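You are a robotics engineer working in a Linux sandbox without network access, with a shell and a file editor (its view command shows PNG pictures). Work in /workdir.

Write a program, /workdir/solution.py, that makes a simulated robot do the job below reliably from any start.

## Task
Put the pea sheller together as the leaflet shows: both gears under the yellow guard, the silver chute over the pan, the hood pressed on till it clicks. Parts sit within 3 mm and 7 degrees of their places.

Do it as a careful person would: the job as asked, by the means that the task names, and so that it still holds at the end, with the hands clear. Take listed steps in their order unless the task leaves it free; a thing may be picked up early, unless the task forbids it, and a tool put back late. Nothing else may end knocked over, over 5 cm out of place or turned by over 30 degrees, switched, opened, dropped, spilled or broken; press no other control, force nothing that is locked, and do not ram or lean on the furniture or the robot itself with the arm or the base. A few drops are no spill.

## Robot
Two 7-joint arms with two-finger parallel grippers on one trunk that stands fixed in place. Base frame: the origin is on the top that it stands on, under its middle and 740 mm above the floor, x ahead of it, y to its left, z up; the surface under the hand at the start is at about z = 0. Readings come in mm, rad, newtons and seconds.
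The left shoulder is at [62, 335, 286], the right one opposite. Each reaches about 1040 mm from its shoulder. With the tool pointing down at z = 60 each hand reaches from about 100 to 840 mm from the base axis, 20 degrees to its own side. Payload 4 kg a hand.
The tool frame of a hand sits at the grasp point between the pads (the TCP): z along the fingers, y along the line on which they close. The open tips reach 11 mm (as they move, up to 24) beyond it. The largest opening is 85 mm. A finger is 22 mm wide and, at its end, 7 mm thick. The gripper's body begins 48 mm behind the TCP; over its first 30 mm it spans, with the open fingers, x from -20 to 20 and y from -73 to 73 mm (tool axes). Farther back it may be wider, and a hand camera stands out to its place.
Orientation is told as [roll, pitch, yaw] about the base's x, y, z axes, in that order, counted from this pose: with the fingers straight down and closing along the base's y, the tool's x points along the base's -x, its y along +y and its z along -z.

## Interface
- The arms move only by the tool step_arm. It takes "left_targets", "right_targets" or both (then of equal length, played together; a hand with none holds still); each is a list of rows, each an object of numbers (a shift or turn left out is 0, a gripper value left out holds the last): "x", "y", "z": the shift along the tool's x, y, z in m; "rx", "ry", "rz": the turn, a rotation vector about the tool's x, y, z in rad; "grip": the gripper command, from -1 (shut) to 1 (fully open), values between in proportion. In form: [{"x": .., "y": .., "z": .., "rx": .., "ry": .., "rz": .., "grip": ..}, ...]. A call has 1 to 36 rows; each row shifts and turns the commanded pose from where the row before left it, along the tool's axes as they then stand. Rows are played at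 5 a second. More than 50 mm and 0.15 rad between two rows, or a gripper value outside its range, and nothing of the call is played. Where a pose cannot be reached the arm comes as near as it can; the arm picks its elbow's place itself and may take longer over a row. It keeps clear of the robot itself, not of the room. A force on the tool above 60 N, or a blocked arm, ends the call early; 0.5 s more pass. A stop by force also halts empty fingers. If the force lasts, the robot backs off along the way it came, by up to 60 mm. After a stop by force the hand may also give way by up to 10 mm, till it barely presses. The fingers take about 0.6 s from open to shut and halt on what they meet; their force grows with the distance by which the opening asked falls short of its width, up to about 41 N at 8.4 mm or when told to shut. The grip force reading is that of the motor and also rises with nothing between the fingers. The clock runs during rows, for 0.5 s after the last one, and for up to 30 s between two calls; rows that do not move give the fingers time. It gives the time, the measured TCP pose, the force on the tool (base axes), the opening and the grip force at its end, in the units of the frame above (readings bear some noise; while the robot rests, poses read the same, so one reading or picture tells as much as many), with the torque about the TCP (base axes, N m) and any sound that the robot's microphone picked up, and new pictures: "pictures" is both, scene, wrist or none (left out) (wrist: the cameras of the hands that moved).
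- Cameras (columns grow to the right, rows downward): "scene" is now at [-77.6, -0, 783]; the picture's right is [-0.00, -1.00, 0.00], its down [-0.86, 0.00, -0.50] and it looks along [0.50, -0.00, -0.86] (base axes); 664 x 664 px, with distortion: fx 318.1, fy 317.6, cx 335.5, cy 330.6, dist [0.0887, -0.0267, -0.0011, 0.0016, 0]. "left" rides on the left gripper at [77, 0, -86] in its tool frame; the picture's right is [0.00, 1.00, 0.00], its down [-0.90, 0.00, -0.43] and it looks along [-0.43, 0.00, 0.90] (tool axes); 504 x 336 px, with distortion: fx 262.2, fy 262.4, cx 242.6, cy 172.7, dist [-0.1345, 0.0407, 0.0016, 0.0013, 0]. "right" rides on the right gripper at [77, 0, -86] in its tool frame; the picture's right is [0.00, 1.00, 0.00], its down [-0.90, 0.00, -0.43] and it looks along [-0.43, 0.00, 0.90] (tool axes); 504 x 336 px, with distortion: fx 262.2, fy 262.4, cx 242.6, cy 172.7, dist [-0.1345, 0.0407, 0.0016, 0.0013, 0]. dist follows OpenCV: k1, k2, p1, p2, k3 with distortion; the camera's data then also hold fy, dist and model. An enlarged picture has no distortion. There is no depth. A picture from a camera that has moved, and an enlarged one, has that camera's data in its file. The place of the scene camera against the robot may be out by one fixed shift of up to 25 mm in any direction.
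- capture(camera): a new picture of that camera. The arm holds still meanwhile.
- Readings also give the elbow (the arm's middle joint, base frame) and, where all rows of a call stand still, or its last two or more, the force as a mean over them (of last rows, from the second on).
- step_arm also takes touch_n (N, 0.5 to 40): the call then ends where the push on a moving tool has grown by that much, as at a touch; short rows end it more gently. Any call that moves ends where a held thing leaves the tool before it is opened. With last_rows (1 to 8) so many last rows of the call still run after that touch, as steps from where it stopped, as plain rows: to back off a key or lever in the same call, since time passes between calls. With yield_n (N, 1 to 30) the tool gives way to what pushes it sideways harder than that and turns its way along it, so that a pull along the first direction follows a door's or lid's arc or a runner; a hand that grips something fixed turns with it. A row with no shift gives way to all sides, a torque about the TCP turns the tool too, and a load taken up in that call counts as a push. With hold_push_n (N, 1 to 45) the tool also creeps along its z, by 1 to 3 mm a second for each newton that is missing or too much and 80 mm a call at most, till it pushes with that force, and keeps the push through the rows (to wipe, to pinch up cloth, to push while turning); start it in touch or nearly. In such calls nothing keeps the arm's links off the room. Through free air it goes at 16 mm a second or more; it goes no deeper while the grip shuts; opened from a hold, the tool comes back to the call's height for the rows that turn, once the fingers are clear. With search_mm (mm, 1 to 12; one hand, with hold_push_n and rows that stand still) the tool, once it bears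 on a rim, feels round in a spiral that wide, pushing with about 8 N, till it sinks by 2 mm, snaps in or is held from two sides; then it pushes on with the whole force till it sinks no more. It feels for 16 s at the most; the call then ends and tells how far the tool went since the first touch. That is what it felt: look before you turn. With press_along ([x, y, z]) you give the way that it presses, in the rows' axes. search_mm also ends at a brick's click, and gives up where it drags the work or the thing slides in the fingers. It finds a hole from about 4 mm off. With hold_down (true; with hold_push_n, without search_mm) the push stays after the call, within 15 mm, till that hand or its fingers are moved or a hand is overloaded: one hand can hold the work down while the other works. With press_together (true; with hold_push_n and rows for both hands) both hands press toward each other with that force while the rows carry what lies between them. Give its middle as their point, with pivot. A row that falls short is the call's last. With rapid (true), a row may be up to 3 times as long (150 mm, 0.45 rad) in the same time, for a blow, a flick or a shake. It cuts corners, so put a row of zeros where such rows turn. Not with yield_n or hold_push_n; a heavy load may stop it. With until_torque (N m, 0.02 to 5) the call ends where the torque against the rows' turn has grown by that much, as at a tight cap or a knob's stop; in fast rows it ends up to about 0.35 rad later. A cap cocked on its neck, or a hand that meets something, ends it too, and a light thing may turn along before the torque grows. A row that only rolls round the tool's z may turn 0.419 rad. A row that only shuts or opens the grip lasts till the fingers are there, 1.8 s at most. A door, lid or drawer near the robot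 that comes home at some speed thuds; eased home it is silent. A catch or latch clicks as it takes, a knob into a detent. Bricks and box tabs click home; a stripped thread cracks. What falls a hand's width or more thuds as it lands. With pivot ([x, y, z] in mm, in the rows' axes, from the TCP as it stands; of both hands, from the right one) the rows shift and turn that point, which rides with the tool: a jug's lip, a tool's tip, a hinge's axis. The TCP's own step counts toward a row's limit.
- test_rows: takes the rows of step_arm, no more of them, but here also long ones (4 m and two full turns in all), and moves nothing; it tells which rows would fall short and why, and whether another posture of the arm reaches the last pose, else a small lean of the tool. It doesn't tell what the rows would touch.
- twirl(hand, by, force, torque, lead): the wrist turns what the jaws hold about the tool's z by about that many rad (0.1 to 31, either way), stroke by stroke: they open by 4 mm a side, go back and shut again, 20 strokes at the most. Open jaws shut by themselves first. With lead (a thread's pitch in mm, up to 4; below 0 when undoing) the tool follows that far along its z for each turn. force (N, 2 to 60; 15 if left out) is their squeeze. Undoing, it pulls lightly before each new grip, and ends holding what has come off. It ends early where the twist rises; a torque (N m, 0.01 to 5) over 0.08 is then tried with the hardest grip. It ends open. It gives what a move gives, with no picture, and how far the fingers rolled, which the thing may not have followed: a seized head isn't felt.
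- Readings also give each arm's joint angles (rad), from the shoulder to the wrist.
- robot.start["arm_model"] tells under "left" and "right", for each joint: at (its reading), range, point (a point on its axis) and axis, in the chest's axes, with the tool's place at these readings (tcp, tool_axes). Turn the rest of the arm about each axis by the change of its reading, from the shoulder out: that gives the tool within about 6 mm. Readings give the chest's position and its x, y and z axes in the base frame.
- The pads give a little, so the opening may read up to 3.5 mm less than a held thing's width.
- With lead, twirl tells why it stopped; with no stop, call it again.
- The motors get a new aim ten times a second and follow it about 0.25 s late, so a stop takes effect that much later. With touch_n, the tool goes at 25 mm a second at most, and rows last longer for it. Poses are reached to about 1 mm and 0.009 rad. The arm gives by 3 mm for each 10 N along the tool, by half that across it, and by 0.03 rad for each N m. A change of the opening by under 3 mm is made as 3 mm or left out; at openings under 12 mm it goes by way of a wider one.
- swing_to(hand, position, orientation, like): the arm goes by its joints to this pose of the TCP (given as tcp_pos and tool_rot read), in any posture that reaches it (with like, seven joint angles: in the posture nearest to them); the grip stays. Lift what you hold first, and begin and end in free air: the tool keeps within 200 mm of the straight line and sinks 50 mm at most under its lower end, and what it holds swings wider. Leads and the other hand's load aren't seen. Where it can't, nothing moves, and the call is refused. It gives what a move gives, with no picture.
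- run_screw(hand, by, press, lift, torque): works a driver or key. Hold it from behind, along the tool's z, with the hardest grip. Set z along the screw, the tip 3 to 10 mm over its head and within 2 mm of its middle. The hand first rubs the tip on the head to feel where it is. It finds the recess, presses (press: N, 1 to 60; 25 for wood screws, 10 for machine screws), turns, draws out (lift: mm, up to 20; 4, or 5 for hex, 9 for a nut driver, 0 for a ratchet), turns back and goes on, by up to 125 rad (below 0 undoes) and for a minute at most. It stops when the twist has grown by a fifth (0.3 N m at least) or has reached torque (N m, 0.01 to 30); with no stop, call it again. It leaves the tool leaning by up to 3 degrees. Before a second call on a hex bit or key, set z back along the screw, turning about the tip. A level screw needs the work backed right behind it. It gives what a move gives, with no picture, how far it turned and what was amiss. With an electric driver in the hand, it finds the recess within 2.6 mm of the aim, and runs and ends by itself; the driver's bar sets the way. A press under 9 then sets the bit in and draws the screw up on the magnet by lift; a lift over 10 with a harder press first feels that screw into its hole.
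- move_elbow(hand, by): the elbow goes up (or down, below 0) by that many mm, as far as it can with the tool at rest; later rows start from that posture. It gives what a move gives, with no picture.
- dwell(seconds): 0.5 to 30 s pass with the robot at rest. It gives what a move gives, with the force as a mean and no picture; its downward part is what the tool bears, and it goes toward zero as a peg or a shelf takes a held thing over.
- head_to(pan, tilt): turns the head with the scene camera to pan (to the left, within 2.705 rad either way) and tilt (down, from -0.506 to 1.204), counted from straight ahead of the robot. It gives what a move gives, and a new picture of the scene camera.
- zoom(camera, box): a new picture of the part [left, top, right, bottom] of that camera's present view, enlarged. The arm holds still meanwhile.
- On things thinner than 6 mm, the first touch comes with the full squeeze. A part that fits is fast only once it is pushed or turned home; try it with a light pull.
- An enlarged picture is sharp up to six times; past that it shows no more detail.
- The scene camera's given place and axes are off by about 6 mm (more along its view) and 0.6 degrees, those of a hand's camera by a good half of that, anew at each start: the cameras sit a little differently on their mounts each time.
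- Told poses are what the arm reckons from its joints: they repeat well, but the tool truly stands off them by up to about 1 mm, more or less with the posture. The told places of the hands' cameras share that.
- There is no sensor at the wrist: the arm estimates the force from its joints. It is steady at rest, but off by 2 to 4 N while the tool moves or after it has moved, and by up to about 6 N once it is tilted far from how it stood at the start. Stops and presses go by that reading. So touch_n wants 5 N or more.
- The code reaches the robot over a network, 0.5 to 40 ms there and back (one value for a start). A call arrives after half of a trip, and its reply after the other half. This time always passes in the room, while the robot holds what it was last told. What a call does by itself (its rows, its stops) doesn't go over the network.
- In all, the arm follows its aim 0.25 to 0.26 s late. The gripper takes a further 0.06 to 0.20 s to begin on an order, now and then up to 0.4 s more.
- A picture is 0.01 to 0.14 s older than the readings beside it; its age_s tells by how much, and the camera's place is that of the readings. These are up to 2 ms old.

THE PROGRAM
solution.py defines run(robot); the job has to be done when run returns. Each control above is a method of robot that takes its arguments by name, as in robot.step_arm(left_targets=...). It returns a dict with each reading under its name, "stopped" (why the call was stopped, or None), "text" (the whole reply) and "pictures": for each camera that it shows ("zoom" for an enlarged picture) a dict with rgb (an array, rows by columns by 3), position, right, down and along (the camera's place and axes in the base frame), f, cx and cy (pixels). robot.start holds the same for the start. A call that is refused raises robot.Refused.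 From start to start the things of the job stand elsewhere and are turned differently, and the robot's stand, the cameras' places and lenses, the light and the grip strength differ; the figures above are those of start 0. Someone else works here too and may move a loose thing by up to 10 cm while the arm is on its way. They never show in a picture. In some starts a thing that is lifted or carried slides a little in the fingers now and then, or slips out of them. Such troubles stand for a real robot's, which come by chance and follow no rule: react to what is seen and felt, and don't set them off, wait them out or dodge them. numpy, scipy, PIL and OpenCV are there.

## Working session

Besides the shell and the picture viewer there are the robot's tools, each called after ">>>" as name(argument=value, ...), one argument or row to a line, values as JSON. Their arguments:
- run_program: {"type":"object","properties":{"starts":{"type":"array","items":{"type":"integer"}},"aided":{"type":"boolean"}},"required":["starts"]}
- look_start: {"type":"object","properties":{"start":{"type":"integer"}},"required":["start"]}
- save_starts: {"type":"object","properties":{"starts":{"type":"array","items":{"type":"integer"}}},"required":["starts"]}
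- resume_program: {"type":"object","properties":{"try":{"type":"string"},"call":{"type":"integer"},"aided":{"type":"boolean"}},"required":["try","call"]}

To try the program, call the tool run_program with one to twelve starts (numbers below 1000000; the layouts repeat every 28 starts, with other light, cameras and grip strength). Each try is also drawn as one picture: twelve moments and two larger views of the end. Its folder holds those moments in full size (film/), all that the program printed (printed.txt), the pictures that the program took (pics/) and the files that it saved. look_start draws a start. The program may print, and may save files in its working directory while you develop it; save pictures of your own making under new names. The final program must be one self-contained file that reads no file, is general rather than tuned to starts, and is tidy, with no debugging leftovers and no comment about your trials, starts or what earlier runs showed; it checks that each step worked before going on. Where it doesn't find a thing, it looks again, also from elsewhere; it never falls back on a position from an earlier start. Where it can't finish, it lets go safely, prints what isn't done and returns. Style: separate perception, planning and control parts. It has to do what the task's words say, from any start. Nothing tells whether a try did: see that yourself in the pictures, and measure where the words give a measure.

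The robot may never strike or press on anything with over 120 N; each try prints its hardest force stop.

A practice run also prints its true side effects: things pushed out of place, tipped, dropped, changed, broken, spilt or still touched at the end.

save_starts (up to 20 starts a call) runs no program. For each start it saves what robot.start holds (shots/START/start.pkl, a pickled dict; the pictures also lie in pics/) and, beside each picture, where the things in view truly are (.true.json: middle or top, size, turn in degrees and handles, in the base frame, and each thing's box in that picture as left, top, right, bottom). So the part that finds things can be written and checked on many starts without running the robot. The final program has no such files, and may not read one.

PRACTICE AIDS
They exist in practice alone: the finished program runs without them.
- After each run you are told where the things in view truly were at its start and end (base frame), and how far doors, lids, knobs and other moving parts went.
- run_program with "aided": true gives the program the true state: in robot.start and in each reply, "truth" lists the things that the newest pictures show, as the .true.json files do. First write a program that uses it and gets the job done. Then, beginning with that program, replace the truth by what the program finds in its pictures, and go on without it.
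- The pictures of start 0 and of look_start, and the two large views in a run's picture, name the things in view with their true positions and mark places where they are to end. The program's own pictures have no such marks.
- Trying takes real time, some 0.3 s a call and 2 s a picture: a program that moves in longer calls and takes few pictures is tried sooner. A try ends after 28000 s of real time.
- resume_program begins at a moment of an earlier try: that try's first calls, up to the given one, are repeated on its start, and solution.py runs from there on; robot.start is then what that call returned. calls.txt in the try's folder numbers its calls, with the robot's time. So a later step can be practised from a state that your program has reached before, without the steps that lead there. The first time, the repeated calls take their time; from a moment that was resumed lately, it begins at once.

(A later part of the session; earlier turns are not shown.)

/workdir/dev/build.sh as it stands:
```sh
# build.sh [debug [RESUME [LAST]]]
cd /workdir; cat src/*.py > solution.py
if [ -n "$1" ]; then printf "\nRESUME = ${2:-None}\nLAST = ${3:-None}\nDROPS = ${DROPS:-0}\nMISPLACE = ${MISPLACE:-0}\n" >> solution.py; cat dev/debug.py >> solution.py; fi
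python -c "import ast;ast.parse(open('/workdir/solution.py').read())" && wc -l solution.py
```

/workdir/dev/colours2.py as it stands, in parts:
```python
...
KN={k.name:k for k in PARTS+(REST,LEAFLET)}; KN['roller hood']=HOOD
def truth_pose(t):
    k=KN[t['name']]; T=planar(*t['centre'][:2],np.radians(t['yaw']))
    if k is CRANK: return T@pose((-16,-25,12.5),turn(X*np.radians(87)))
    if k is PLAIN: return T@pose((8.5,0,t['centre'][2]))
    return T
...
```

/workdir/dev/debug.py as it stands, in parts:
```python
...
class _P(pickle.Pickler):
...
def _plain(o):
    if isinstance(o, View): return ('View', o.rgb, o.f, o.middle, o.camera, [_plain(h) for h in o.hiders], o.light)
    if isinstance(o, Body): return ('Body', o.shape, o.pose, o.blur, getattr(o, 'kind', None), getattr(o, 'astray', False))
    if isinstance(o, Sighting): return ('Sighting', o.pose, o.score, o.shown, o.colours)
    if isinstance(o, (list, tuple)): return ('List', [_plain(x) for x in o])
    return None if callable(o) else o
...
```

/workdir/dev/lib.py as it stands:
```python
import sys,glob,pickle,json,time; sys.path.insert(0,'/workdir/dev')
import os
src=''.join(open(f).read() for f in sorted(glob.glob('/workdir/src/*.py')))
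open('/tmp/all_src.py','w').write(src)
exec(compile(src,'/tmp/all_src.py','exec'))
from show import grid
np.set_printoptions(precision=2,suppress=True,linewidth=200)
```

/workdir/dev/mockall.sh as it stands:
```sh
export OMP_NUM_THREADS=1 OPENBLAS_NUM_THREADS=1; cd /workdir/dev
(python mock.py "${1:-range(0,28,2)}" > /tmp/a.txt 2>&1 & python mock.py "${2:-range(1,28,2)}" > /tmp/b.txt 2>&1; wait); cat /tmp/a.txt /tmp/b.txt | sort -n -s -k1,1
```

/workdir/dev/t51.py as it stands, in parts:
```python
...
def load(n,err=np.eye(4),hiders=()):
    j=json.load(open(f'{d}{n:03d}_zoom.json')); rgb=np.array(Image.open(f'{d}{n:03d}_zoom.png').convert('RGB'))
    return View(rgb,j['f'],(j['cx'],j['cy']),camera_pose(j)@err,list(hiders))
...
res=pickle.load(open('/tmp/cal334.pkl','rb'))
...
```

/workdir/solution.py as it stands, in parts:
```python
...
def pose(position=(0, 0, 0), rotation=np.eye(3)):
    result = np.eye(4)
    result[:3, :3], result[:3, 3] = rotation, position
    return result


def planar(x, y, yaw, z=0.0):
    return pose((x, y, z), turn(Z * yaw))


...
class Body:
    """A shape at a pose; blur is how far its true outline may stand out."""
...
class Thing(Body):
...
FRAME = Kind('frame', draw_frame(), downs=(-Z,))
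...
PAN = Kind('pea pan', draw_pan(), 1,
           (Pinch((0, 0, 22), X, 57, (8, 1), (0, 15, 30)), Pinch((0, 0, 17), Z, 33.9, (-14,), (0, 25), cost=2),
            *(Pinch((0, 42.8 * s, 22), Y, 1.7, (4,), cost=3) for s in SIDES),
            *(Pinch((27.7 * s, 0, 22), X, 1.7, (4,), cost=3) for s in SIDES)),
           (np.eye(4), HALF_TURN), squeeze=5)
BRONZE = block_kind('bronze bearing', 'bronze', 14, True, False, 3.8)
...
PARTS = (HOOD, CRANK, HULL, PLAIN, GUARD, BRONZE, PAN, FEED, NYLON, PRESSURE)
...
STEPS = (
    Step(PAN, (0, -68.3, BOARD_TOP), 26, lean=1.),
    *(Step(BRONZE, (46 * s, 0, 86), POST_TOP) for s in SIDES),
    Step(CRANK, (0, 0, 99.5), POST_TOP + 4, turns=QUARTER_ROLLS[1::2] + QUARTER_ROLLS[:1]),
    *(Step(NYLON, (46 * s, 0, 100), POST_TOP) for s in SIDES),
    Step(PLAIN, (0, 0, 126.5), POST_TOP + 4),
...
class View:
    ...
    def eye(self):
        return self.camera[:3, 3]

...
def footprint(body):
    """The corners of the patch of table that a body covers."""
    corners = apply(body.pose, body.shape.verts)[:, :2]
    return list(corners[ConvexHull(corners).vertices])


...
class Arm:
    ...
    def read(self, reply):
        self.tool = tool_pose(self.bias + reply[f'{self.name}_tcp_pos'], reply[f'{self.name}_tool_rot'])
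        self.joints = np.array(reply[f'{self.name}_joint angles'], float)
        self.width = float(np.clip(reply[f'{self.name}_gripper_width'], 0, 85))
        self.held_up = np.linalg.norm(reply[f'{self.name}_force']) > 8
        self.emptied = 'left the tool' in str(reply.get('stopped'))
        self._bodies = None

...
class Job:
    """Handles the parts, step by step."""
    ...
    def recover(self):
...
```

```bash
cd /workdir/dev; cp ../shots/334/start.pkl ../runs/050_start334/start.pkl; cat > t54.py <<'E'
from t51 import *
from colours2 import KN,truth_pose
import lib
T={}
for f in glob.glob('/workdir/shots/334/pics/*.true.json'):
    j=json.load(open(f)); j=j['things'] if isinstance(j,dict) else j
    for t in j: T[t['name'],tuple(np.round(t['centre']))]=t
at=res['left'][0]; loose=[]
for (name,c),t in T.items():
    k=KN[name]; print(name,c)
    if k in PARTS and k not in (PAN,BRONZE): loose.append(Thing(k.shape,truth_pose(t),kind=k))
seated=[Thing(s.kind.shape,at@pose(s.seat),kind=s.kind) for s in STEPS[:2]]
frame=Body(FRAME.shape,at); ground=footprint(frame)+[np.array(p,float) for p in ((354,-240),(536,-210),(319,8))]
errors=dict(scene=np.eye(4),left=res['left'][1],right=res['right'][1],bias=[np.zeros(3),(at-res['right'][0])[:3,3]])
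with open('/workdir/runs/050_start334/state2.pkl','wb') as f: lib._P(f).dump(lib._plain((107,frame,loose,seated,np.array(ground),errors)))
print(len(loose))
E
python t54.py; cd ..; sh dev/build.sh debug "('050_start334', 2)" 2; cat >> solution.py <<'E'
_persist = Job.persist
def _first(j, tries, action, *a):
    if not getattr(j, 'begun', False):
        j.begun = True; j.mover.fall = np.array([330., -40, 150]); j.bench.taken.append(Thing(BRONZE.shape, planar(319, 8, 0), kind=BRONZE))
        for a_ in j.arms: a_.trail = [a_.home]
        j.recover()
    return _persist(j, tries, action, *a)
Job.persist = _first
E
python -c "import ast;ast.parse(open('/workdir/solution.py').read())"
```

```text
pea pan (np.float64(354.0), np.float64(-206.0), np.float64(17.0))
bronze bearing (np.float64(536.0), np.float64(-199.0), np.float64(7.0))
bronze bearing (np.float64(319.0), np.float64(8.0), np.float64(7.0))
nylon bearing (np.float64(337.0), np.float64(206.0), np.float64(13.0))
nylon bearing (np.float64(282.0), np.float64(69.0), np.float64(13.0))
pressure block (np.float64(190.0), np.float64(-43.0), np.float64(10.0))
pressure block (np.float64(540.0), np.float64(78.0), np.float64(10.0))
crank roller (np.float64(859.0), np.float64(-128.0), np.float64(11.0))
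plain roller (np.float64(778.0), np.float64(113.0), np.float64(13.0))
feed chute (np.float64(168.0), np.float64(203.0), np.float64(23.0))
hull chute (np.float64(206.0), np.float64(-296.0), np.float64(18.0))
gear guard (np.float64(274.0), np.float64(-110.0), np.float64(38.0))
roller hood (np.float64(660.0), np.float64(-170.0), np.float64(16.0))
10
3193 solution.py
```

>>> resume_program(
  try="050_start334",
  call=107,
  aided=true,
)

```text
start 334: the program ran to its end; ended at 522 s after 182 calls; force stops 0; side effects: none; picture: runs/052_start334/film.png
truly, at the start (base frame, mm): pea pan middle [354.0, -206.0, 17.0], turned 0.0 degrees; bronze bearing middle [536.0, -199.0, 7.0], turned -134.0 degrees; bronze bearing middle [319.0, 8.0, 7.0], turned 75.0 degrees; nylon bearing middle [337.0, 206.0, 13.0], turned 43.0 degrees; nylon bearing middle [282.0, 69.0, 13.0], turned 81.0 degrees; pressure block middle [190.0, -43.0, 10.0], turned -17.0 degrees; pressure block middle [540.0, 78.0, 10.0], turned 91.0 degrees; crank roller middle [859.0, -128.0, 11.0], turned -7.0 degrees; plain roller middle [778.0, 113.0, 13.0], turned -103.0 degrees; feed chute middle [168.0, 203.0, 23.0], turned -63.0 degrees; hull chute middle [206.0, -296.0, 18.0], turned 125.0 degrees; gear guard middle [274.0, -110.0, 38.0], turned -159.0 degrees; roller hood middle [660.0, -170.0, 16.0], turned 74.0 degrees
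truly, at the end (base frame, mm): pea pan middle [490.0, -98.0, 35.0], turned 0.0 degrees; bronze bearing middle [444.0, -30.0, 93.0], turned 180.0 degrees; bronze bearing middle [536.0, -30.0, 93.0], turned 0.0 degrees; nylon bearing middle [337.0, 206.0, 13.0], turned 43.0 degrees; nylon bearing middle [282.0, 69.0, 13.0], turned 81.0 degrees; pressure block middle [190.0, -43.0, 10.0], turned -17.0 degrees; pressure block middle [540.0, 78.0, 10.0], turned 91.0 degrees; crank roller middle [859.0, -128.0, 11.0], turned -7.0 degrees; plain roller middle [778.0, 113.0, 13.0], turned -103.0 degrees; feed chute middle [168.0, 203.0, 23.0], turned -63.0 degrees; hull chute middle [206.0, -296.0, 18.0], turned 125.0 degrees; gear guard middle [385.0, -249.0, 38.0], turned 120.0 degrees; roller hood middle [660.0, -170.0, 16.0], turned 74.0 degrees
```

```bash
cd /workdir; grep -v "travel\|swing\|feel" runs/052_start334/log.txt | cut -c1-200 | head -120
```

```text
 170.8 #108 fit ==== 2 bronze bearing
 170.8 #108 recover 
 170.8 #108 hunt 
 180.4 #132 PRINT haul bronze 4 0.42 shown 0.70 at [-44.  -0. 112.] err [ 2.88 -0.25 19.27] yaw -16.5 tilt 89.4/0
 180.4 #132 PRINT home pea  0.84/0.66 0.3 0.02
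 180.4 #132 survey 
 216.8 #139    overview None
 216.8 #139    locate_near frame 0.74 shown 0.87 at [471.23 -46.36  58.57]  moved 26.1
 216.8 #139    discover_leaflet [783.27 319.66  -0.  ] -0.02 
 216.8 #139    discover missing {} roller rest [743.  34.  14.] ;
 216.8 #139    discover missing {'gear guard': 1, 'bronze bearing': 1}
 216.8 #139 hunt 
 236.1 #163 PRINT haul gear g 4 0.82 shown 1.00 at [-8. -7. 39.] err [ 0.82 -0.3   0.34] yaw -0.0 tilt 22.5/23
 236.1 #163 PRINT home pea  0.40/0.13 2.6 0.00
 236.1 #164    test: right hand would fall short: row 3, 4, 5, 6, 7, 8, 9, 10, 11 (row 3: the arm would meet the other arm; short by 184.0 mm and 0.541 rad; no clear postu
 265.6 #170    locate astray 0.99 shown 1.00 moved 1.3
 265.6 #171 pick right gear guard final=False pinch 0 lean 1 skew 0.0 open 64
 273.3 #175    pick width 42.0/41.7 q [ 0.59  0.36 -0.26  2.27  0.19  0.51 -0.59]
 273.3 #175 lay_down 
 277.7 #178    locate_held gear guard 0.99 shown 0.82 at [ 385.   -249.95   60.87] err [-0.   -0.95 -0.13] yaw -0.3 tilt 0.4/0 slid [-0.24 -0.44  1.22] [-0.13  0.27  0.12]
 281.5 #180 release 
 283.9 #182 hunt 
 305.1 #209 PRINT haul bronze 4 0.38 shown 0.83 at [-46.  -0. 112.] err [ 0.72 -0.45 19.34] yaw -21.5 tilt 92.1/0
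 305.1 #209 PRINT home pea  0.84/0.82 0.6 0.01
 305.1 #209 survey 
 341.5 #216    overview None
 341.5 #216    locate_near frame 0.76 shown 0.86 at [491.07 -55.42  72.92]  moved 0.7
 341.5 #216    discover_leaflet [783.72 320.08  -0.  ] -0.03 
 341.5 #216    discover missing {}
 341.5 #216    discover missing {'bronze bearing': 1}
 341.5 #216 search 
 341.5 #216    discover missing {} bronze bearing [ 281. -105.   14.] err [ 0.55 -0.11 -0.67] yaw -4.6 tilt 90.0/90;
 359.1 #220    locate_afresh bronze bearing 0.82 shown 1.00 at [ 280.19 -105.04   14.33] err [ 0.19 -0.04 -0.67] yaw -0.4 tilt 90.0/90 moved 0.5 turned 4
 359.1 #221 pick right bronze bearing final=False pinch 0 lean 22 skew 0.0 open 41
 368.6 #225    pick width 18.8/18.9 q [ 0.41  0.69 -0.29  1.93 -0.01  0.88  2.61]
 368.6 #225 lay_down 
 373.2 #228    locate_held bronze bearing 0.91 shown 0.66 at [ 285.77 -113.77   40.04] err [-1.23 -0.77  1.04] yaw -0.3 tilt 38.9/141 slid [ 0.8   0.31 -1.27] [ 0.34 -0.44  0.38]
 376.5 #230 release 
 381.5 #235    locate_afresh bronze bearing 0.73 shown 1.00 at [ 286.58 -110.91    7.  ]  moved 6.6 turned 1
 388.0 #239    locate_afresh bronze bearing 0.92 shown 1.00 at [ 286.64 -110.77    7.  ]  moved 0.2 turned 180
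 446.0 #243    locate_afresh bronze bearing 0.97 shown 1.00 at [ 285.73 -111.02    7.  ]  moved 0.9 turned 0
 446.0 #244 pick right bronze bearing final=False pinch 0 lean 33 skew 0.0 open 41
 455.0 #248    pick width 18.8/18.9 q [1.5  0.65 0.21 2.3  0.91 0.55 0.45]
 455.0 #248 lay_down 
 460.2 #251    locate_held bronze bearing 0.93 shown 0.77 at [ 278.84 -108.6    41.56] err [ 0.84 -0.6   0.56] yaw 0.0 tilt 97.2/97 slid [ 0.97  0.59 -1.32] [0.03 0.14 0.13]
 463.4 #253 release 
 472.0 #258    locate_afresh bronze bearing 0.96 shown 1.00 at [ 278.72 -109.49   14.33] err [ 0.72 -1.49 -0.67] yaw 0.4 tilt 90.0/90 moved 1.4 turned 0
 472.0 #259 pick right bronze bearing final=False pinch 0 lean 33 skew 0.0 open 41
 481.4 #263    pick width 18.8/18.9 q [1.51 0.63 0.2  2.3  0.88 0.58 0.45]
 481.4 #263 lay_down 
 486.2 #266    locate_held bronze bearing 0.96 shown 0.79 at [ 275.93 -107.59   39.25] err [ 0.93 -0.59  0.25] yaw 0.1 tilt 28.1/28 slid [ 0.79  0.37 -1.61] [ 0.47  0.29 -0.03]
 489.7 #268 release 
 494.2 #273    locate_afresh bronze bearing 0.93 shown 1.00 at [ 278.55 -108.47    7.  ] err [ 0.55 -0.47  0.  ] yaw -0.6 tilt 0.0/0 moved 2.1 turned 1
 494.2 #274 pick right bronze bearing final=True pinch 0 lean 0 skew 0.0 open 41
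 501.4 #278    pick width 18.8/18.9 q [ 0.81  0.5   0.03  2.28 -0.03  0.36  1.84]
 505.2 #281    locate_held bronze bearing 0.84 shown 0.88 at [538.04 -29.25 168.44] err [ 1.04 -1.25  0.44] yaw 0.0 tilt 0.6/0 slid [ 0.75  0.86 -0.24] [ 0.09  0.7  -0.03]
 505.2 #281    refine frame 0.85 [ 0.04 -0.45  0.25] [ 0.08 -0.04  0.01]
 512.6 #283    lower bronze bearing True [-0.1  -0.53  0.16]
 512.6 #283 release 
 515.9 #286    locate_seated bronze bearing 0.94 shown 0.43 at [536.74 -30.37  93.78] err [ 0.74 -0.37  0.78] yaw -0.1 tilt 0.2/0 off [ 0.11 -0.11  0.61]
 515.9 #286 PRINT The pea sheller is put together, and its hood has clicked.
 521.8 #289 END cpu 184
```

```bash
cd /workdir; sh dev/build.sh; grep -c _Spy solution.py; awk 'length>120' solution.py | wc -l; diff /tmp/solution_050.py solution.py; sh dev/mockall.sh "[0,7,14]" "[3,20,27]" | cut -c1-120; sh dev/build.sh; cp -r src /tmp/src_053; cp solution.py /tmp/solution_053.py; grep -n "open(\|pickle\|import " solution.py; grep -n -i "start [0-9]\|trial\|debug\|TODO" solution.py
```

```text
2997 solution.py
0
0
1200a1201,1206
>     def room_for(self, shape, at):
>         """1 for a pose that is clear of the table and the bodies, and down to 0 for one that cuts into them."""
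>         points = apply(at, np.vstack([thinned(shape.skin, 300), *(prism.centre for prism in shape.prisms)]))
>         clearance = min(body.clearance(points) for body in self.bodies)
>         return ramp(apply(at, shape.verts)[:, 2].min(), -14, -4) * ramp(clearance, -4, -2.5)
> 
1203,1204c1209,1211
<         shown, above_table = np.array([one.shown for one in seen]), ramp(apply(at, shape.verts)[:, 2].min(), -14, -4)
<         return Sighting(at, above_table * shown @ [one.score for one in seen] / max(shown.sum(), 1.2), shown.mean())
---
>         shown = np.array([one.shown for one in seen])
>         fit = shown @ [one.score for one in seen] / max(shown.sum(), 1.2)
>         return Sighting(at, fit * self.room_for(shape, at), shown.mean())
2371a2379
>         self.gone = []          # the missing parts that are no longer seen as they lay
2461a2470,2471
>                 else:
>                     self.gone.append(thing)
2464a2475
>         self.gone = [thing for thing in self.gone if thing.kind in PARTS and self.bench.missing(thing.kind)]
2559a2571,2574
>     def arms_for(self, thing):
>         """The arms, with the one first that has a thing at the handier reach."""
>         return sorted(self.arms, key=lambda arm: abs(np.linalg.norm(thing.centre - arm.chain.shoulder) - 600))
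> 
2562c2577
<         for arm in sorted(self.arms, key=lambda arm: abs(np.linalg.norm(thing.centre - arm.chain.shoulder) - 600)):
---
>         for arm in self.arms_for(thing):
2640a2656,2665
>     def find_toppled(self):
>         """Look all round each place from which a part has gone; the parts that are found askew on the table."""
>         known = list(self.bench.loose)
>         while self.gone:
>             thing = self.gone.pop()
>             if self.bench.missing(thing.kind):
>                 self.hunt(self.arms_for(thing)[0], thing, [thing.kind])
>         return [thing for thing in self.bench.loose
>                 if thing not in known and thing.astray and not self.bench.on_board(thing.centre)]
> 
2797,2801c2822,2824
<     def clear_round(self, thing):
<         """Take a neighbour out of the way of a thing; whether there was one to take."""
<         neighbours = [other for other in self.bench.loose if other is not thing and other.kind in PARTS
<                       and np.linalg.norm(other.centre - thing.centre) < ELBOW_ROOM + other.shape.radius / 2]
<         transfer = self.approach(functools.partial(self.planner.clearing, thing), neighbours)
---
>     def take_away(self, things, centre):
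>         """Lay one of these things down well away from the 'centre' thing; whether there was one to take."""
>         transfer = self.approach(functools.partial(self.planner.clearing, centre), things)
2806a2830,2843
>     def clear_round(self, thing):
>         """Take a neighbour out of the way of a thing; whether there was one to take."""
>         neighbours = [other for other in self.bench.loose if other is not thing and other.kind in PARTS
>                       and np.linalg.norm(other.centre - thing.centre) < ELBOW_ROOM + other.shape.radius / 2]
>         return self.take_away(neighbours, thing)
> 
>     def retrieve(self, kind):
>         """Find a missing part. In falling it may have toppled another one, which now leans over it."""
>         for thing in self.scout.find_toppled():
>             if self.bench.missing(kind):
>                 self.take_away([thing], thing)
>         if self.bench.missing(kind):
>             self.scout.track_down(kind)
> 
2854c2891
<             self.scout.track_down(step.kind)
---
>             self.retrieve(step.kind)
0 sim 477 cpu 43 calls 195 tests 66 sw 12 pea p:r0 bronz:r0 bronz:l0 crank:r12 nylon:l0 nylon:l0 plain:r29*33/0 plain:l0
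3 sim 474 cpu 23 calls 193 tests 66 sw 12 pea p:r0 bronz:r0 bronz:l0 crank:r22*22/0 crank:r12 nylon:l0 nylon:l0 plain:l3
7 sim 401 cpu 12 calls 168 tests 57 sw 9 pea p:r0 bronz:r0 bronz:r0 crank:l12 nylon:r0 nylon:r0 plain:r3 press:l0 press:
14 sim 420 cpu 11 calls 170 tests 58 sw 10 pea p:r0 bronz:r0 bronz:l0 crank:r12 nylon:r0 nylon:l0 plain:l11 press:l0 pre
20 sim 433 cpu 17 calls 180 tests 61 sw 10 pea p:l0 bronz:r0 bronz:r0 crank:r33*33/0p2 crank:r5 nylon:r0 nylon:l0 plain:
27 sim 434 cpu 11 calls 182 tests 62 sw 11 pea p:l0 bronz:r0 bronz:l0 crank:r22*22/0 crank:r12 nylon:r0 nylon:r0 plain:r
2997 solution.py
6:import contextlib
7:import functools
8:import itertools
9:from dataclasses import dataclass, replace
11:import cv2
12:import numpy as np
13:from numpy.lib.stride_tricks import sliding_window_view
14:from scipy.optimize import least_squares
15:from scipy.spatial import ConvexHull
16:from scipy.spatial.transform import Rotation
768:        def misses(trial):
769:            return np.concatenate([np.sum((view.pixels(apply(placing(trial, view), points)) - targets) * across, axis=1)
```

>>> run_program(
  starts=[340,341,342,343,344,345,346,347,348,349,350,351],
)

```text
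start 340: the program ran to its end; ended at 553 s after 343 calls; force stops 0; side effects: none; picture: runs/053_start340/film.png
truly, at the start (base frame, mm): pea pan middle [419.0, -225.0, 17.0], turned 165.0 degrees; bronze bearing middle [501.0, 61.0, 7.0], turned -74.0 degrees; bronze bearing middle [326.0, -145.0, 7.0], turned 91.0 degrees; nylon bearing middle [215.0, -16.0, 13.0], turned -54.0 degrees; nylon bearing middle [228.0, -198.0, 13.0], turned -17.0 degrees; pressure block middle [288.0, 121.0, 10.0], turned 58.0 degrees; pressure block middle [240.0, 182.0, 10.0], turned 104.0 degrees; crank roller middle [863.0, -196.0, 11.0], turned 19.0 degrees; plain roller middle [676.0, -235.0, 13.0], turned -152.0 degrees; feed chute middle [16.0, -110.0, 23.0], turned -20.0 degrees; hull chute middle [381.0, 174.0, 18.0], turned -48.0 degrees; gear guard middle [611.0, 117.0, 38.0], turned 51.0 degrees; roller hood middle [860.0, 71.0, 16.0], turned -176.0 degrees; leaflet middle [744.0, 284.0, 133.0], turned -7.0 degrees; roller rest middle [740.0, -10.0, 14.0], turned 0.0 degrees
truly, at the end (base frame, mm): pea pan middle [490.0, -98.0, 35.0], turned 180.0 degrees; bronze bearing middle [536.0, -30.0, 93.0], turned 0.0 degrees; bronze bearing middle [444.0, -30.0, 93.0], turned 0.0 degrees; pressure block middle [444.0, -30.0, 137.0], turned 0.0 degrees; crank roller middle [507.0, -30.0, 74.0], turned 0.0 degrees; plain roller middle [482.0, -31.0, 126.0], turned 0.0 degrees; feed chute middle [491.0, -85.0, 107.0], turned 0.0 degrees; hull chute middle [490.0, 25.0, 102.0], turned 0.0 degrees; gear guard middle [419.0, -30.0, 110.0], turned 0.0 degrees; roller hood middle [490.0, -30.0, 154.0], turned -180.0 degrees
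Setback: the fingers did not close on the bronze bearing.
The pea sheller is put together, and its hood has clicked.

start 341: the program ran to its end; ended at 624 s after 374 calls; force stops 0; side effects: none; picture: runs/053_start341/film.png
truly, at the start (base frame, mm): pea pan middle [521.0, -265.0, 17.0], turned -128.0 degrees; bronze bearing middle [326.0, 176.0, 7.0], turned 47.0 degrees; bronze bearing middle [309.0, 7.0, 7.0], turned -179.0 degrees; nylon bearing middle [516.0, 135.0, 13.0], turned 1.0 degrees; nylon bearing middle [225.0, -106.0, 13.0], turned -125.0 degrees; pressure block middle [569.0, 162.0, 10.0], turned -13.0 degrees; pressure block middle [178.0, 30.0, 10.0], turned -19.0 degrees; crank roller middle [845.0, -247.0, 11.0], turned 18.0 degrees; plain roller middle [756.0, 79.0, 13.0], turned 155.0 degrees; feed chute middle [357.0, -233.0, 23.0], turned 105.0 degrees; hull chute middle [172.0, 175.0, 18.0], turned 22.0 degrees; gear guard middle [397.0, 66.0, 38.0], turned 67.0 degrees; roller hood middle [909.0, -11.0, 16.0], turned 32.0 degrees
truly, at the end (base frame, mm): pea pan middle [490.0, -97.0, 35.0], turned 180.0 degrees; bronze bearing middle [536.0, -30.0, 93.0], turned 0.0 degrees; bronze bearing middle [444.0, -30.0, 93.0], turned 180.0 degrees; nylon bearing middle [444.0, -30.0, 113.0], turned 0.0 degrees; nylon bearing middle [536.0, -30.0, 113.0], turned -180.0 degrees; pressure block middle [536.0, -30.0, 137.0], turned 0.0 degrees; crank roller middle [508.0, -30.0, 74.0], turned 0.0 degrees; plain roller middle [482.0, -30.0, 126.0], turned 0.0 degrees; feed chute middle [489.0, -85.0, 107.0], turned 0.0 degrees; hull chute middle [490.0, 25.0, 102.0], turned 0.0 degrees; gear guard middle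 [418.0, -30.0, 110.0], turned 0.0 degrees; roller hood middle [490.0, -30.0, 154.0], turned 0.0 degrees
Setback: the crank roller slipped out of the fingers.
Setback: the hood slipped out of the fingers.
The pea sheller is put together, and its hood has clicked.

start 342: the program ran to its end; ended at 626 s after 362 calls; force stops 0; side effects: none; picture: runs/053_start342/film.png
truly, at the start (base frame, mm): pea pan middle [498.0, -289.0, 17.0], turned -84.0 degrees; bronze bearing middle [170.0, -44.0, 7.0], turned -110.0 degrees; bronze bearing middle [474.0, -203.0, 7.0], turned -156.0 degrees; nylon bearing middle [183.0, -206.0, 13.0], turned 82.0 degrees; nylon bearing middle [468.0, 152.0, 13.0], turned 126.0 degrees; pressure block middle [193.0, 162.0, 10.0], turned 127.0 degrees; pressure block middle [324.0, -190.0, 10.0], turned 38.0 degrees; crank roller middle [760.0, -95.0, 11.0], turned -1.0 degrees; plain roller middle [453.0, 61.0, 13.0], turned -2.0 degrees; feed chute middle [51.0, -190.0, 23.0], turned -77.0 degrees; hull chute middle [314.0, -24.0, 18.0], turned -162.0 degrees; gear guard middle [196.0, -97.0, 38.0], turned 106.0 degrees; roller hood middle [752.0, -309.0, 16.0], turned 150.0 degrees
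truly, at the end (base frame, mm): pea pan middle [490.0, -98.0, 35.0], turned 0.0 degrees; bronze bearing middle [444.0, -30.0, 93.0], turned 180.0 degrees; nylon bearing middle [444.0, -30.0, 113.0], turned -180.0 degrees; pressure block middle [444.0, -30.0, 137.0], turned 0.0 degrees; crank roller middle [506.0, -30.0, 74.0], turned 0.0 degrees; plain roller middle [482.0, -30.0, 126.0], turned 0.0 degrees; feed chute middle [490.0, -85.0, 107.0], turned 0.0 degrees; hull chute middle [490.0, 25.0, 102.0], turned 0.0 degrees; gear guard middle [419.0, -30.0, 110.0], turned 0.0 degrees; roller hood middle [490.0, -30.0, 154.0], turned 180.0 degrees
Setback: the plain roller slipped out of the fingers.
The pea sheller is put together, and its hood has clicked.

start 343: the program ran to its end; ended at 678 s after 376 calls; force stops 0; side effects: none; picture: runs/053_start343/film.png
truly, at the start (base frame, mm): pea pan middle [459.0, -239.0, 17.0], turned 3.0 degrees; bronze bearing middle [353.0, 21.0, 7.0], turned 75.0 degrees; bronze bearing middle [237.0, 30.0, 7.0], turned 88.0 degrees; nylon bearing middle [285.0, 247.0, 13.0], turned -132.0 degrees; nylon bearing middle [456.0, -52.0, 13.0], turned 139.0 degrees; pressure block middle [319.0, 169.0, 10.0], turned 77.0 degrees; pressure block middle [388.0, 164.0, 10.0], turned -54.0 degrees; crank roller middle [216.0, -404.0, 11.0], turned -81.0 degrees; plain roller middle [383.0, -395.0, 18.0], turned -173.0 degrees; feed chute middle [106.0, 210.0, 23.0], turned -54.0 degrees; hull chute middle [388.0, 240.0, 18.0], turned -174.0 degrees; gear guard middle [522.0, 92.0, 38.0], turned 10.0 degrees; roller hood middle [466.0, -504.0, 16.0], turned -84.0 degrees; leaflet middle [652.0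, -398.0, 133.0], turned -84.0 degrees; roller rest middle [324.0, -381.0, 14.0], turned -86.0 degrees
truly, at the end (base frame, mm): pea pan middle [252.0, -140.0, 35.0], turned 90.0 degrees; bronze bearing middle [320.0, -186.0, 93.0], turned 90.0 degrees; bronze bearing middle [320.0, -94.0, 93.0], turned 90.0 degrees; nylon bearing middle [320.0, -186.0, 113.0], turned -90.0 degrees; nylon bearing middle [320.0, -94.0, 113.0], turned 90.0 degrees; pressure block middle [320.0, -94.0, 137.0], turned 89.0 degrees; pressure block middle [320.0, -186.0, 137.0], turned -90.0 degrees; crank roller middle [320.0, -158.0, 74.0], turned -90.0 degrees; plain roller middle [320.0, -132.0, 126.0], turned -90.0 degrees; feed chute middle [265.0, -140.0, 107.0], turned -90.0 degrees; hull chute middle [375.0, -140.0, 102.0], turned -90.0 degrees; gear guard middle [320.0, -69.0, 110.0], turned -90.0 degrees; roller hood middle [320.0, -140.0, 154.0], turned -90.0 degrees
Setback: the fingers did not close on the crank roller.
The pea sheller is put together, and its hood has clicked.

start 344: the program ran to its end; ended at 605 s after 339 calls; force stops 0; side effects: none; picture: runs/053_start344/film.png
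truly, at the start (base frame, mm): pea pan middle [760.0, -274.0, 17.0], turned 33.0 degrees; bronze bearing middle [318.0, -99.0, 7.0], turned -75.0 degrees; bronze bearing middle [290.0, -258.0, 7.0], turned -5.0 degrees; nylon bearing middle [333.0, 148.0, 13.0], turned 36.0 degrees; nylon bearing middle [485.0, 158.0, 13.0], turned -100.0 degrees; pressure block middle [254.0, -128.0, 10.0], turned 6.0 degrees; pressure block middle [364.0, -210.0, 10.0], turned -91.0 degrees; crank roller middle [854.0, -119.0, 11.0], turned -1.0 degrees; plain roller middle [730.0, 66.0, 13.0], turned 160.0 degrees; feed chute middle [99.0, -182.0, 23.0], turned 11.0 degrees; hull chute middle [164.0, 192.0, 18.0], turned 52.0 degrees; gear guard middle [485.0, -181.0, 38.0], turned 156.0 degrees; roller hood middle [915.0, 97.0, 16.0], turned 13.0 degrees
truly, at the end (base frame, mm): pea pan middle [489.0, -97.0, 35.0], turned 180.0 degrees; bronze bearing middle [444.0, -30.0, 93.0], turned 0.0 degrees; bronze bearing middle [536.0, -30.0, 93.0], turned 0.0 degrees; nylon bearing middle [444.0, -30.0, 113.0], turned 0.0 degrees; nylon bearing middle [536.0, -30.0, 113.0], turned -180.0 degrees; pressure block middle [444.0, -30.0, 137.0], turned -1.0 degrees; pressure block middle [536.0, -30.0, 137.0], turned -180.0 degrees; crank roller middle [505.0, -30.0, 74.0], turned 0.0 degrees; plain roller middle [481.0, -31.0, 126.0], turned 0.0 degrees; feed chute middle [489.0, -85.0, 107.0], turned 0.0 degrees; hull chute middle [490.0, 25.0, 102.0], turned 0.0 degrees; gear guard middle [419.0, -30.0, 110.0], turned 0.0 degrees; roller hood middle [490.0, -30.0, 154.0], turned 0.0 degrees
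Setback: the fingers did not close on the bronze bearing.
The pea sheller is put together, and its hood has clicked.

start 345: the program ran to its end; ended at 552 s after 327 calls; force stops 0; side effects: none; picture: runs/053_start345/film.png
truly, at the start (base frame, mm): pea pan middle [741.0, 96.0, 17.0], turned -28.0 degrees; bronze bearing middle [453.0, 159.0, 7.0], turned 157.0 degrees; bronze bearing middle [285.0, -84.0, 7.0], turned -90.0 degrees; nylon bearing middle [307.0, 184.0, 13.0], turned 15.0 degrees; nylon bearing middle [341.0, 32.0, 13.0], turned 7.0 degrees; pressure block middle [141.0, 132.0, 10.0], turned 62.0 degrees; pressure block middle [324.0, -19.0, 10.0], turned -131.0 degrees; crank roller middle [772.0, -251.0, 11.0], turned -27.0 degrees; plain roller middle [642.0, -25.0, 13.0], turned -95.0 degrees; feed chute middle [200.0, -112.0, 23.0], turned 105.0 degrees; hull chute middle [179.0, 33.0, 18.0], turned -98.0 degrees; gear guard middle [379.0, -176.0, 38.0], turned -59.0 degrees; roller hood middle [893.0, -41.0, 16.0], turned -55.0 degrees
truly, at the end (base frame, mm): pea pan middle [489.0, -97.0, 35.0], turned 0.0 degrees; bronze bearing middle [444.0, -30.0, 93.0], turned 180.0 degrees; bronze bearing middle [536.0, -30.0, 93.0], turned 0.0 degrees; nylon bearing middle [536.0, -30.0, 113.0], turned 0.0 degrees; nylon bearing middle [444.0, -30.0, 113.0], turned 0.0 degrees; pressure block middle [444.0, -30.0, 137.0], turned 180.0 degrees; crank roller middle [508.0, -30.0, 74.0], turned 0.0 degrees; plain roller middle [482.0, -30.0, 126.0], turned 0.0 degrees; feed chute middle [490.0, -85.0, 107.0], turned 0.0 degrees; hull chute middle [490.0, 25.0, 102.0], turned 0.0 degrees; gear guard middle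 [419.0, -30.0, 110.0], turned 0.0 degrees; roller hood middle [490.0, -30.0, 154.0], turned 0.0 degrees
The pea sheller is put together, and its hood has clicked.

start 346: the program ran to its end; ended at 583 s after 335 calls; force stops 0; side effects: none; picture: runs/053_start346/film.png
truly, at the start (base frame, mm): pea pan middle [551.0, -242.0, 17.0], turned -46.0 degrees; bronze bearing middle [325.0, 68.0, 7.0], turned 128.0 degrees; bronze bearing middle [126.0, 84.0, 7.0], turned -106.0 degrees; nylon bearing middle [198.0, 100.0, 13.0], turned 22.0 degrees; nylon bearing middle [30.0, -228.0, 13.0], turned -113.0 degrees; pressure block middle [293.0, 4.0, 10.0], turned 111.0 degrees; pressure block middle [123.0, -175.0, 10.0], turned -1.0 degrees; crank roller middle [755.0, -193.0, 11.0], turned -9.0 degrees; plain roller middle [634.0, 67.0, 13.0], turned 149.0 degrees; feed chute middle [369.0, -235.0, 23.0], turned -91.0 degrees; hull chute middle [182.0, -44.0, 18.0], turned 2.0 degrees; gear guard middle [490.0, 128.0, 38.0], turned -57.0 degrees; roller hood middle [998.0, -75.0, 16.0], turned -70.0 degrees; leaflet middle [694.0, 292.0, 133.0], turned -1.0 degrees; roller rest middle [740.0, -10.0, 14.0], turned 0.0 degrees
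truly, at the end (base frame, mm): pea pan middle [490.0, -97.0, 35.0], turned 0.0 degrees; bronze bearing middle [536.0, -30.0, 93.0], turned -180.0 degrees; nylon bearing middle [536.0, -30.0, 113.0], turned -180.0 degrees; pressure block middle [536.0, -30.0, 137.0], turned 0.0 degrees; crank roller middle [505.0, -30.0, 74.0], turned 0.0 degrees; plain roller middle [482.0, -30.0, 126.0], turned 0.0 degrees; feed chute middle [490.0, -85.0, 107.0], turned 0.0 degrees; hull chute middle [491.0, 25.0, 102.0], turned 0.0 degrees; gear guard middle [418.0, -30.0, 110.0], turned 0.0 degrees; roller hood middle [490.0, -30.0, 154.0], turned 180.0 degrees
The pea sheller is put together, and its hood has clicked.

start 347: the program ran to its end; ended at 609 s after 361 calls; force stops 0; side effects: none; picture: runs/053_start347/film.png
truly, at the start (base frame, mm): pea pan middle [678.0, 106.0, 17.0], turned -105.0 degrees; bronze bearing middle [513.0, -319.0, 7.0], turned 21.0 degrees; bronze bearing middle [328.0, 59.0, 7.0], turned -35.0 degrees; nylon bearing middle [195.0, -130.0, 13.0], turned 71.0 degrees; nylon bearing middle [137.0, -74.0, 13.0], turned -171.0 degrees; pressure block middle [492.0, -263.0, 10.0], turned 162.0 degrees; pressure block middle [270.0, -173.0, 10.0], turned 12.0 degrees; crank roller middle [744.0, -121.0, 11.0], turned -16.0 degrees; plain roller middle [450.0, 92.0, 13.0], turned -150.0 degrees; feed chute middle [257.0, -23.0, 23.0], turned 84.0 degrees; hull chute middle [121.0, 87.0, 18.0], turned 34.0 degrees; gear guard middle [264.0, 114.0, 38.0], turned 24.0 degrees; roller hood middle [888.0, 50.0, 16.0], turned 142.0 degrees
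truly, at the end (base frame, mm): pea pan middle [491.0, -98.0, 35.0], turned 0.0 degrees; bronze bearing middle [444.0, -30.0, 93.0], turned 0.0 degrees; bronze bearing middle [536.0, -30.0, 93.0], turned 0.0 degrees; nylon bearing middle [536.0, -30.0, 113.0], turned 0.0 degrees; nylon bearing middle [444.0, -30.0, 113.0], turned -180.0 degrees; pressure block middle [444.0, -30.0, 137.0], turned -179.0 degrees; pressure block middle [536.0, -29.0, 137.0], turned 0.0 degrees; crank roller middle [507.0, -30.0, 74.0], turned 0.0 degrees; plain roller middle [482.0, -30.0, 126.0], turned 0.0 degrees; feed chute middle [490.0, -85.0, 107.0], turned 0.0 degrees; hull chute middle [490.0, 25.0, 102.0], turned 0.0 degrees; gear guard middle [418.0, -30.0, 110.0], turned 0.0 degrees; roller hood middle [490.0, -30.0, 154.0], turned 180.0 degrees
Setback: the hood slipped out of the fingers.
Setback: the right hand fell short of where it was sent.
Setback: the hood is not where it was seen.
The pea sheller is put together, and its hood has clicked.

start 348: the program ran to its end; ended at 686 s after 373 calls; force stops 0; side effects: none; picture: runs/053_start348/film.png
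truly, at the start (base frame, mm): pea pan middle [584.0, -292.0, 17.0], turned 24.0 degrees; bronze bearing middle [569.0, -207.0, 7.0], turned -171.0 degrees; bronze bearing middle [406.0, 167.0, 7.0], turned -62.0 degrees; nylon bearing middle [310.0, 170.0, 13.0], turned 88.0 degrees; nylon bearing middle [185.0, 45.0, 13.0], turned -87.0 degrees; pressure block middle [200.0, -224.0, 10.0], turned 102.0 degrees; pressure block middle [534.0, 145.0, 10.0], turned -12.0 degrees; crank roller middle [836.0, -207.0, 11.0], turned 20.0 degrees; plain roller middle [958.0, 14.0, 13.0], turned 108.0 degrees; feed chute middle [56.0, -142.0, 23.0], turned 42.0 degrees; hull chute middle [394.0, -244.0, 18.0], turned 143.0 degrees; gear guard middle [523.0, 83.0, 38.0], turned 5.0 degrees; roller hood middle [710.0, 129.0, 16.0], turned -28.0 degrees
truly, at the end (base frame, mm): pea pan middle [491.0, -97.0, 35.0], turned 0.0 degrees; bronze bearing middle [444.0, -30.0, 93.0], turned 180.0 degrees; bronze bearing middle [536.0, -30.0, 93.0], turned 0.0 degrees; nylon bearing middle [536.0, -30.0, 113.0], turned 0.0 degrees; pressure block middle [536.0, -30.0, 137.0], turned 180.0 degrees; pressure block middle [444.0, -30.0, 137.0], turned 0.0 degrees; crank roller middle [507.0, -30.0, 74.0], turned 0.0 degrees; plain roller middle [482.0, -29.0, 126.0], turned 0.0 degrees; feed chute middle [490.0, -85.0, 107.0], turned 0.0 degrees; hull chute middle [490.0, 25.0, 102.0], turned 0.0 degrees; gear guard middle [419.0, -30.0, 110.0], turned 0.0 degrees; roller hood middle [490.0, -30.0, 154.0], turned 0.0 degrees
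Setback: the fingers did not close on the pea pan.
The pea sheller is put together, and its hood has clicked.

start 349: the program ran to its end; ended at 518 s after 304 calls; force stops 0; side effects: none; picture: runs/053_start349/film.png
truly, at the start (base frame, mm): pea pan middle [488.0, -283.0, 17.0], turned -7.0 degrees; bronze bearing middle [48.0, -98.0, 7.0], turned -29.0 degrees; bronze bearing middle [536.0, -193.0, 7.0], turned -155.0 degrees; nylon bearing middle [284.0, -197.0, 13.0], turned 60.0 degrees; nylon bearing middle [157.0, 111.0, 13.0], turned 63.0 degrees; pressure block middle [191.0, 50.0, 10.0], turned 41.0 degrees; pressure block middle [396.0, 76.0, 10.0], turned -70.0 degrees; crank roller middle [778.0, -226.0, 11.0], turned 24.0 degrees; plain roller middle [720.0, 89.0, 13.0], turned -153.0 degrees; feed chute middle [182.0, -276.0, 23.0], turned -1.0 degrees; hull chute middle [444.0, 155.0, 18.0], turned -12.0 degrees; gear guard middle [373.0, -240.0, 38.0], turned -34.0 degrees; roller hood middle [863.0, 22.0, 16.0], turned 139.0 degrees; roller rest middle [690.0, -10.0, 14.0], turned 0.0 degrees
truly, at the end (base frame, mm): pea pan middle [441.0, -98.0, 35.0], turned 0.0 degrees; bronze bearing middle [486.0, -30.0, 93.0], turned 180.0 degrees; nylon bearing middle [486.0, -30.0, 113.0], turned 0.0 degrees; pressure block middle [486.0, -30.0, 137.0], turned 0.0 degrees; crank roller middle [458.0, -30.0, 74.0], turned 0.0 degrees; plain roller middle [431.0, -31.0, 126.0], turned 0.0 degrees; feed chute middle [440.0, -85.0, 107.0], turned 0.0 degrees; hull chute middle [439.0, 25.0, 102.0], turned 0.0 degrees; gear guard middle [368.0, -30.0, 110.0], turned 0.0 degrees; roller hood middle [440.0, -30.0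, 154.0], turned -180.0 degrees
The pea sheller is put together, and its hood has clicked.

start 350: the program ran to its end; ended at 768 s after 428 calls; force stops 0; side effects: none; picture: runs/053_start350/film.png
truly, at the start (base frame, mm): pea pan middle [495.0, -285.0, 17.0], turned -179.0 degrees; bronze bearing middle [370.0, -236.0, 7.0], turned 89.0 degrees; bronze bearing middle [525.0, 98.0, 7.0], turned -129.0 degrees; nylon bearing middle [392.0, 120.0, 13.0], turned -59.0 degrees; nylon bearing middle [435.0, -206.0, 13.0], turned -46.0 degrees; pressure block middle [116.0, 9.0, 10.0], turned 83.0 degrees; pressure block middle [348.0, 73.0, 10.0], turned 81.0 degrees; crank roller middle [818.0, -189.0, 11.0], turned 34.0 degrees; plain roller middle [756.0, 130.0, 13.0], turned -8.0 degrees; feed chute middle [273.0, -20.0, 23.0], turned -175.0 degrees; hull chute middle [251.0, -190.0, 18.0], turned 113.0 degrees; gear guard middle [298.0, 129.0, 38.0], turned -68.0 degrees; roller hood middle [868.0, 26.0, 16.0], turned 88.0 degrees
truly, at the end (base frame, mm): pea pan middle [490.0, -97.0, 35.0], turned 180.0 degrees; bronze bearing middle [536.0, -30.0, 93.0], turned 0.0 degrees; bronze bearing middle [444.0, -30.0, 93.0], turned -180.0 degrees; nylon bearing middle [536.0, -30.0, 113.0], turned 0.0 degrees; nylon bearing middle [444.0, -30.0, 113.0], turned 0.0 degrees; pressure block middle [444.0, -30.0, 137.0], turned 0.0 degrees; crank roller middle [508.0, -30.0, 74.0], turned 0.0 degrees; plain roller middle [483.0, -31.0, 126.0], turned 0.0 degrees; feed chute middle [491.0, -85.0, 107.0], turned 0.0 degrees; hull chute middle [490.0, 25.0, 102.0], turned 0.0 degrees; gear guard middle [419.0, -30.0, 110.0],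 turned 0.0 degrees; roller hood middle [490.0, -30.0, 154.0], turned 180.0 degrees
Setback: the fingers did not close on the bronze bearing.
Setback: the pressure block is not seen in its seat.
The pea sheller is put together, and its hood has clicked.

start 351: the program ran to its end; ended at 628 s after 357 calls; force stops 0; side effects: none; picture: runs/053_start351/film.png
truly, at the start (base frame, mm): pea pan middle [689.0, -196.0, 17.0], turned -180.0 degrees; bronze bearing middle [311.0, -68.0, 7.0], turned 27.0 degrees; bronze bearing middle [288.0, -145.0, 7.0], turned -154.0 degrees; nylon bearing middle [599.0, -195.0, 13.0], turned -38.0 degrees; nylon bearing middle [411.0, 192.0, 13.0], turned 145.0 degrees; pressure block middle [477.0, 95.0, 10.0], turned 96.0 degrees; pressure block middle [261.0, -27.0, 10.0], turned -119.0 degrees; crank roller middle [856.0, -134.0, 11.0], turned -13.0 degrees; plain roller middle [777.0, 30.0, 13.0], turned -177.0 degrees; feed chute middle [270.0, 259.0, 23.0], turned 155.0 degrees; hull chute middle [184.0, 122.0, 18.0], turned -69.0 degrees; gear guard middle [392.0, -247.0, 38.0], turned -175.0 degrees; roller hood middle [930.0, -24.0, 16.0], turned 5.0 degrees
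truly, at the end (base frame, mm): pea pan middle [491.0, -98.0, 35.0], turned 180.0 degrees; bronze bearing middle [444.0, -30.0, 93.0], turned 0.0 degrees; bronze bearing middle [536.0, -30.0, 93.0], turned -180.0 degrees; nylon bearing middle [536.0, -30.0, 113.0], turned 0.0 degrees; nylon bearing middle [444.0, -30.0, 113.0], turned -180.0 degrees; pressure block middle [536.0, -30.0, 137.0], turned -179.0 degrees; pressure block middle [444.0, -30.0, 137.0], turned -180.0 degrees; crank roller middle [506.0, -30.0, 74.0], turned 0.0 degrees; plain roller middle [482.0, -30.0, 126.0], turned 0.0 degrees; feed chute middle [490.0, -85.0, 107.0], turned 0.0 degrees; hull chute middle [490.0, 25.0, 102.0], turned 0.0 degrees; gear guard middle [419.0, -29.0, 110.0], turned 0.0 degrees; roller hood middle [490.0, -30.0, 154.0], turned 0.0 degrees
The pea sheller is put together, and its hood has clicked.
```

```bash
cd /workdir; cat dev/inner.py; python - <<'E'
import json,glob,numpy as np
from PIL import Image, ImageDraw
FX={343:(320,-140),349:(440,-30)}
W,H=390,260
M=Image.new('RGB',(4*W,6*H))
k=0
for s in range(340,352):
    fx,fy=FX.get(s,(490,-30))
    fs=sorted(glob.glob(f'runs/053_start{s}/pics/*_zoom.json'),key=lambda f:int(f.split('/')[-1].split('_')[0]))
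    ok=[]
    pts=[np.array([fx+d,fy,137.]) if s!=343 else np.array([fx,fy+d,137.]) for d in (-46,46)]
    for f in fs:
        d=json.load(open(f)); pos=np.array(d['position']);R=np.array([d['right'],d['down'],d['along']])
        if pos[2]>600: continue
        uv=[(R@(P-pos)) for P in pts]
        if all(l[2]>0 and 10<l[0]/l[2]*d['f']+d['cx']<2*d['cx']+400 for l in uv):
            w,h=Image.open(f[:-5]+'.png').size
            if all(10<l[0]/l[2]*d['f']+d['cx']<w-10 and 10<l[1]/l[2]*d['f']+d['cy']<h-10 for l in uv): ok.append(f)
    print(s,[f.split('/')[-1][:3] for f in ok[-9:]])
E
grep -n -i "block\|stop\|short" runs/053_start347/calls.txt | head
```

```text
import sys,glob,os
from PIL import Image,ImageDraw
ks=[int(k) for k in sys.argv[1].split(',')]
runs=sys.argv[2:]; W=390
sheet=Image.new('RGB',(W*len(ks),262*len(runs)))
for i,r in enumerate(runs):
    d=glob.glob(f'runs/*_start{r}')[-1]
    fs=sorted(glob.glob(d+'/pics/*_zoom.png'),key=lambda f:int(os.path.basename(f).split('_')[0]))
    for j,k in enumerate(ks):
        im=Image.open(fs[-k]); im.thumbnail((W,260)); ImageDraw.Draw(im).text((4,4),f'{d[5:]} -{k}',fill='magenta')
        sheet.paste(im,(j*W,i*262))
sheet.save('/tmp/inner.png')
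340 ['243', '249', '265', '308', '315', '328', '347', '365', '371']
341 ['211', '233', '238', '275', '297', '317', '342', '398', '404']
342 ['291', '309', '312', '320', '336', '344', '363', '384', '391']
343 ['228', '246', '266', '271', '324', '365', '384', '401', '407']
344 ['196', '215', '233', '239', '291', '316', '324', '362', '367']
345 ['179', '199', '205', '221', '261', '283', '306', '350', '355']
346 ['190', '210', '215', '247', '268', '291', '352', '355', '362']
347 ['198', '204', '264', '267', '288', '295', '311', '387', '392']
348 ['188', '252', '257', '312', '320', '327', '343', '396', '401']
349 ['155', '197', '202', '251', '259', '279', '303', '324', '329']
350 ['186', '192', '205', '245', '250', '387', '410', '450', '455']
351 ['236', '241', '279', '300', '308', '328', '347', '381', '387']
```

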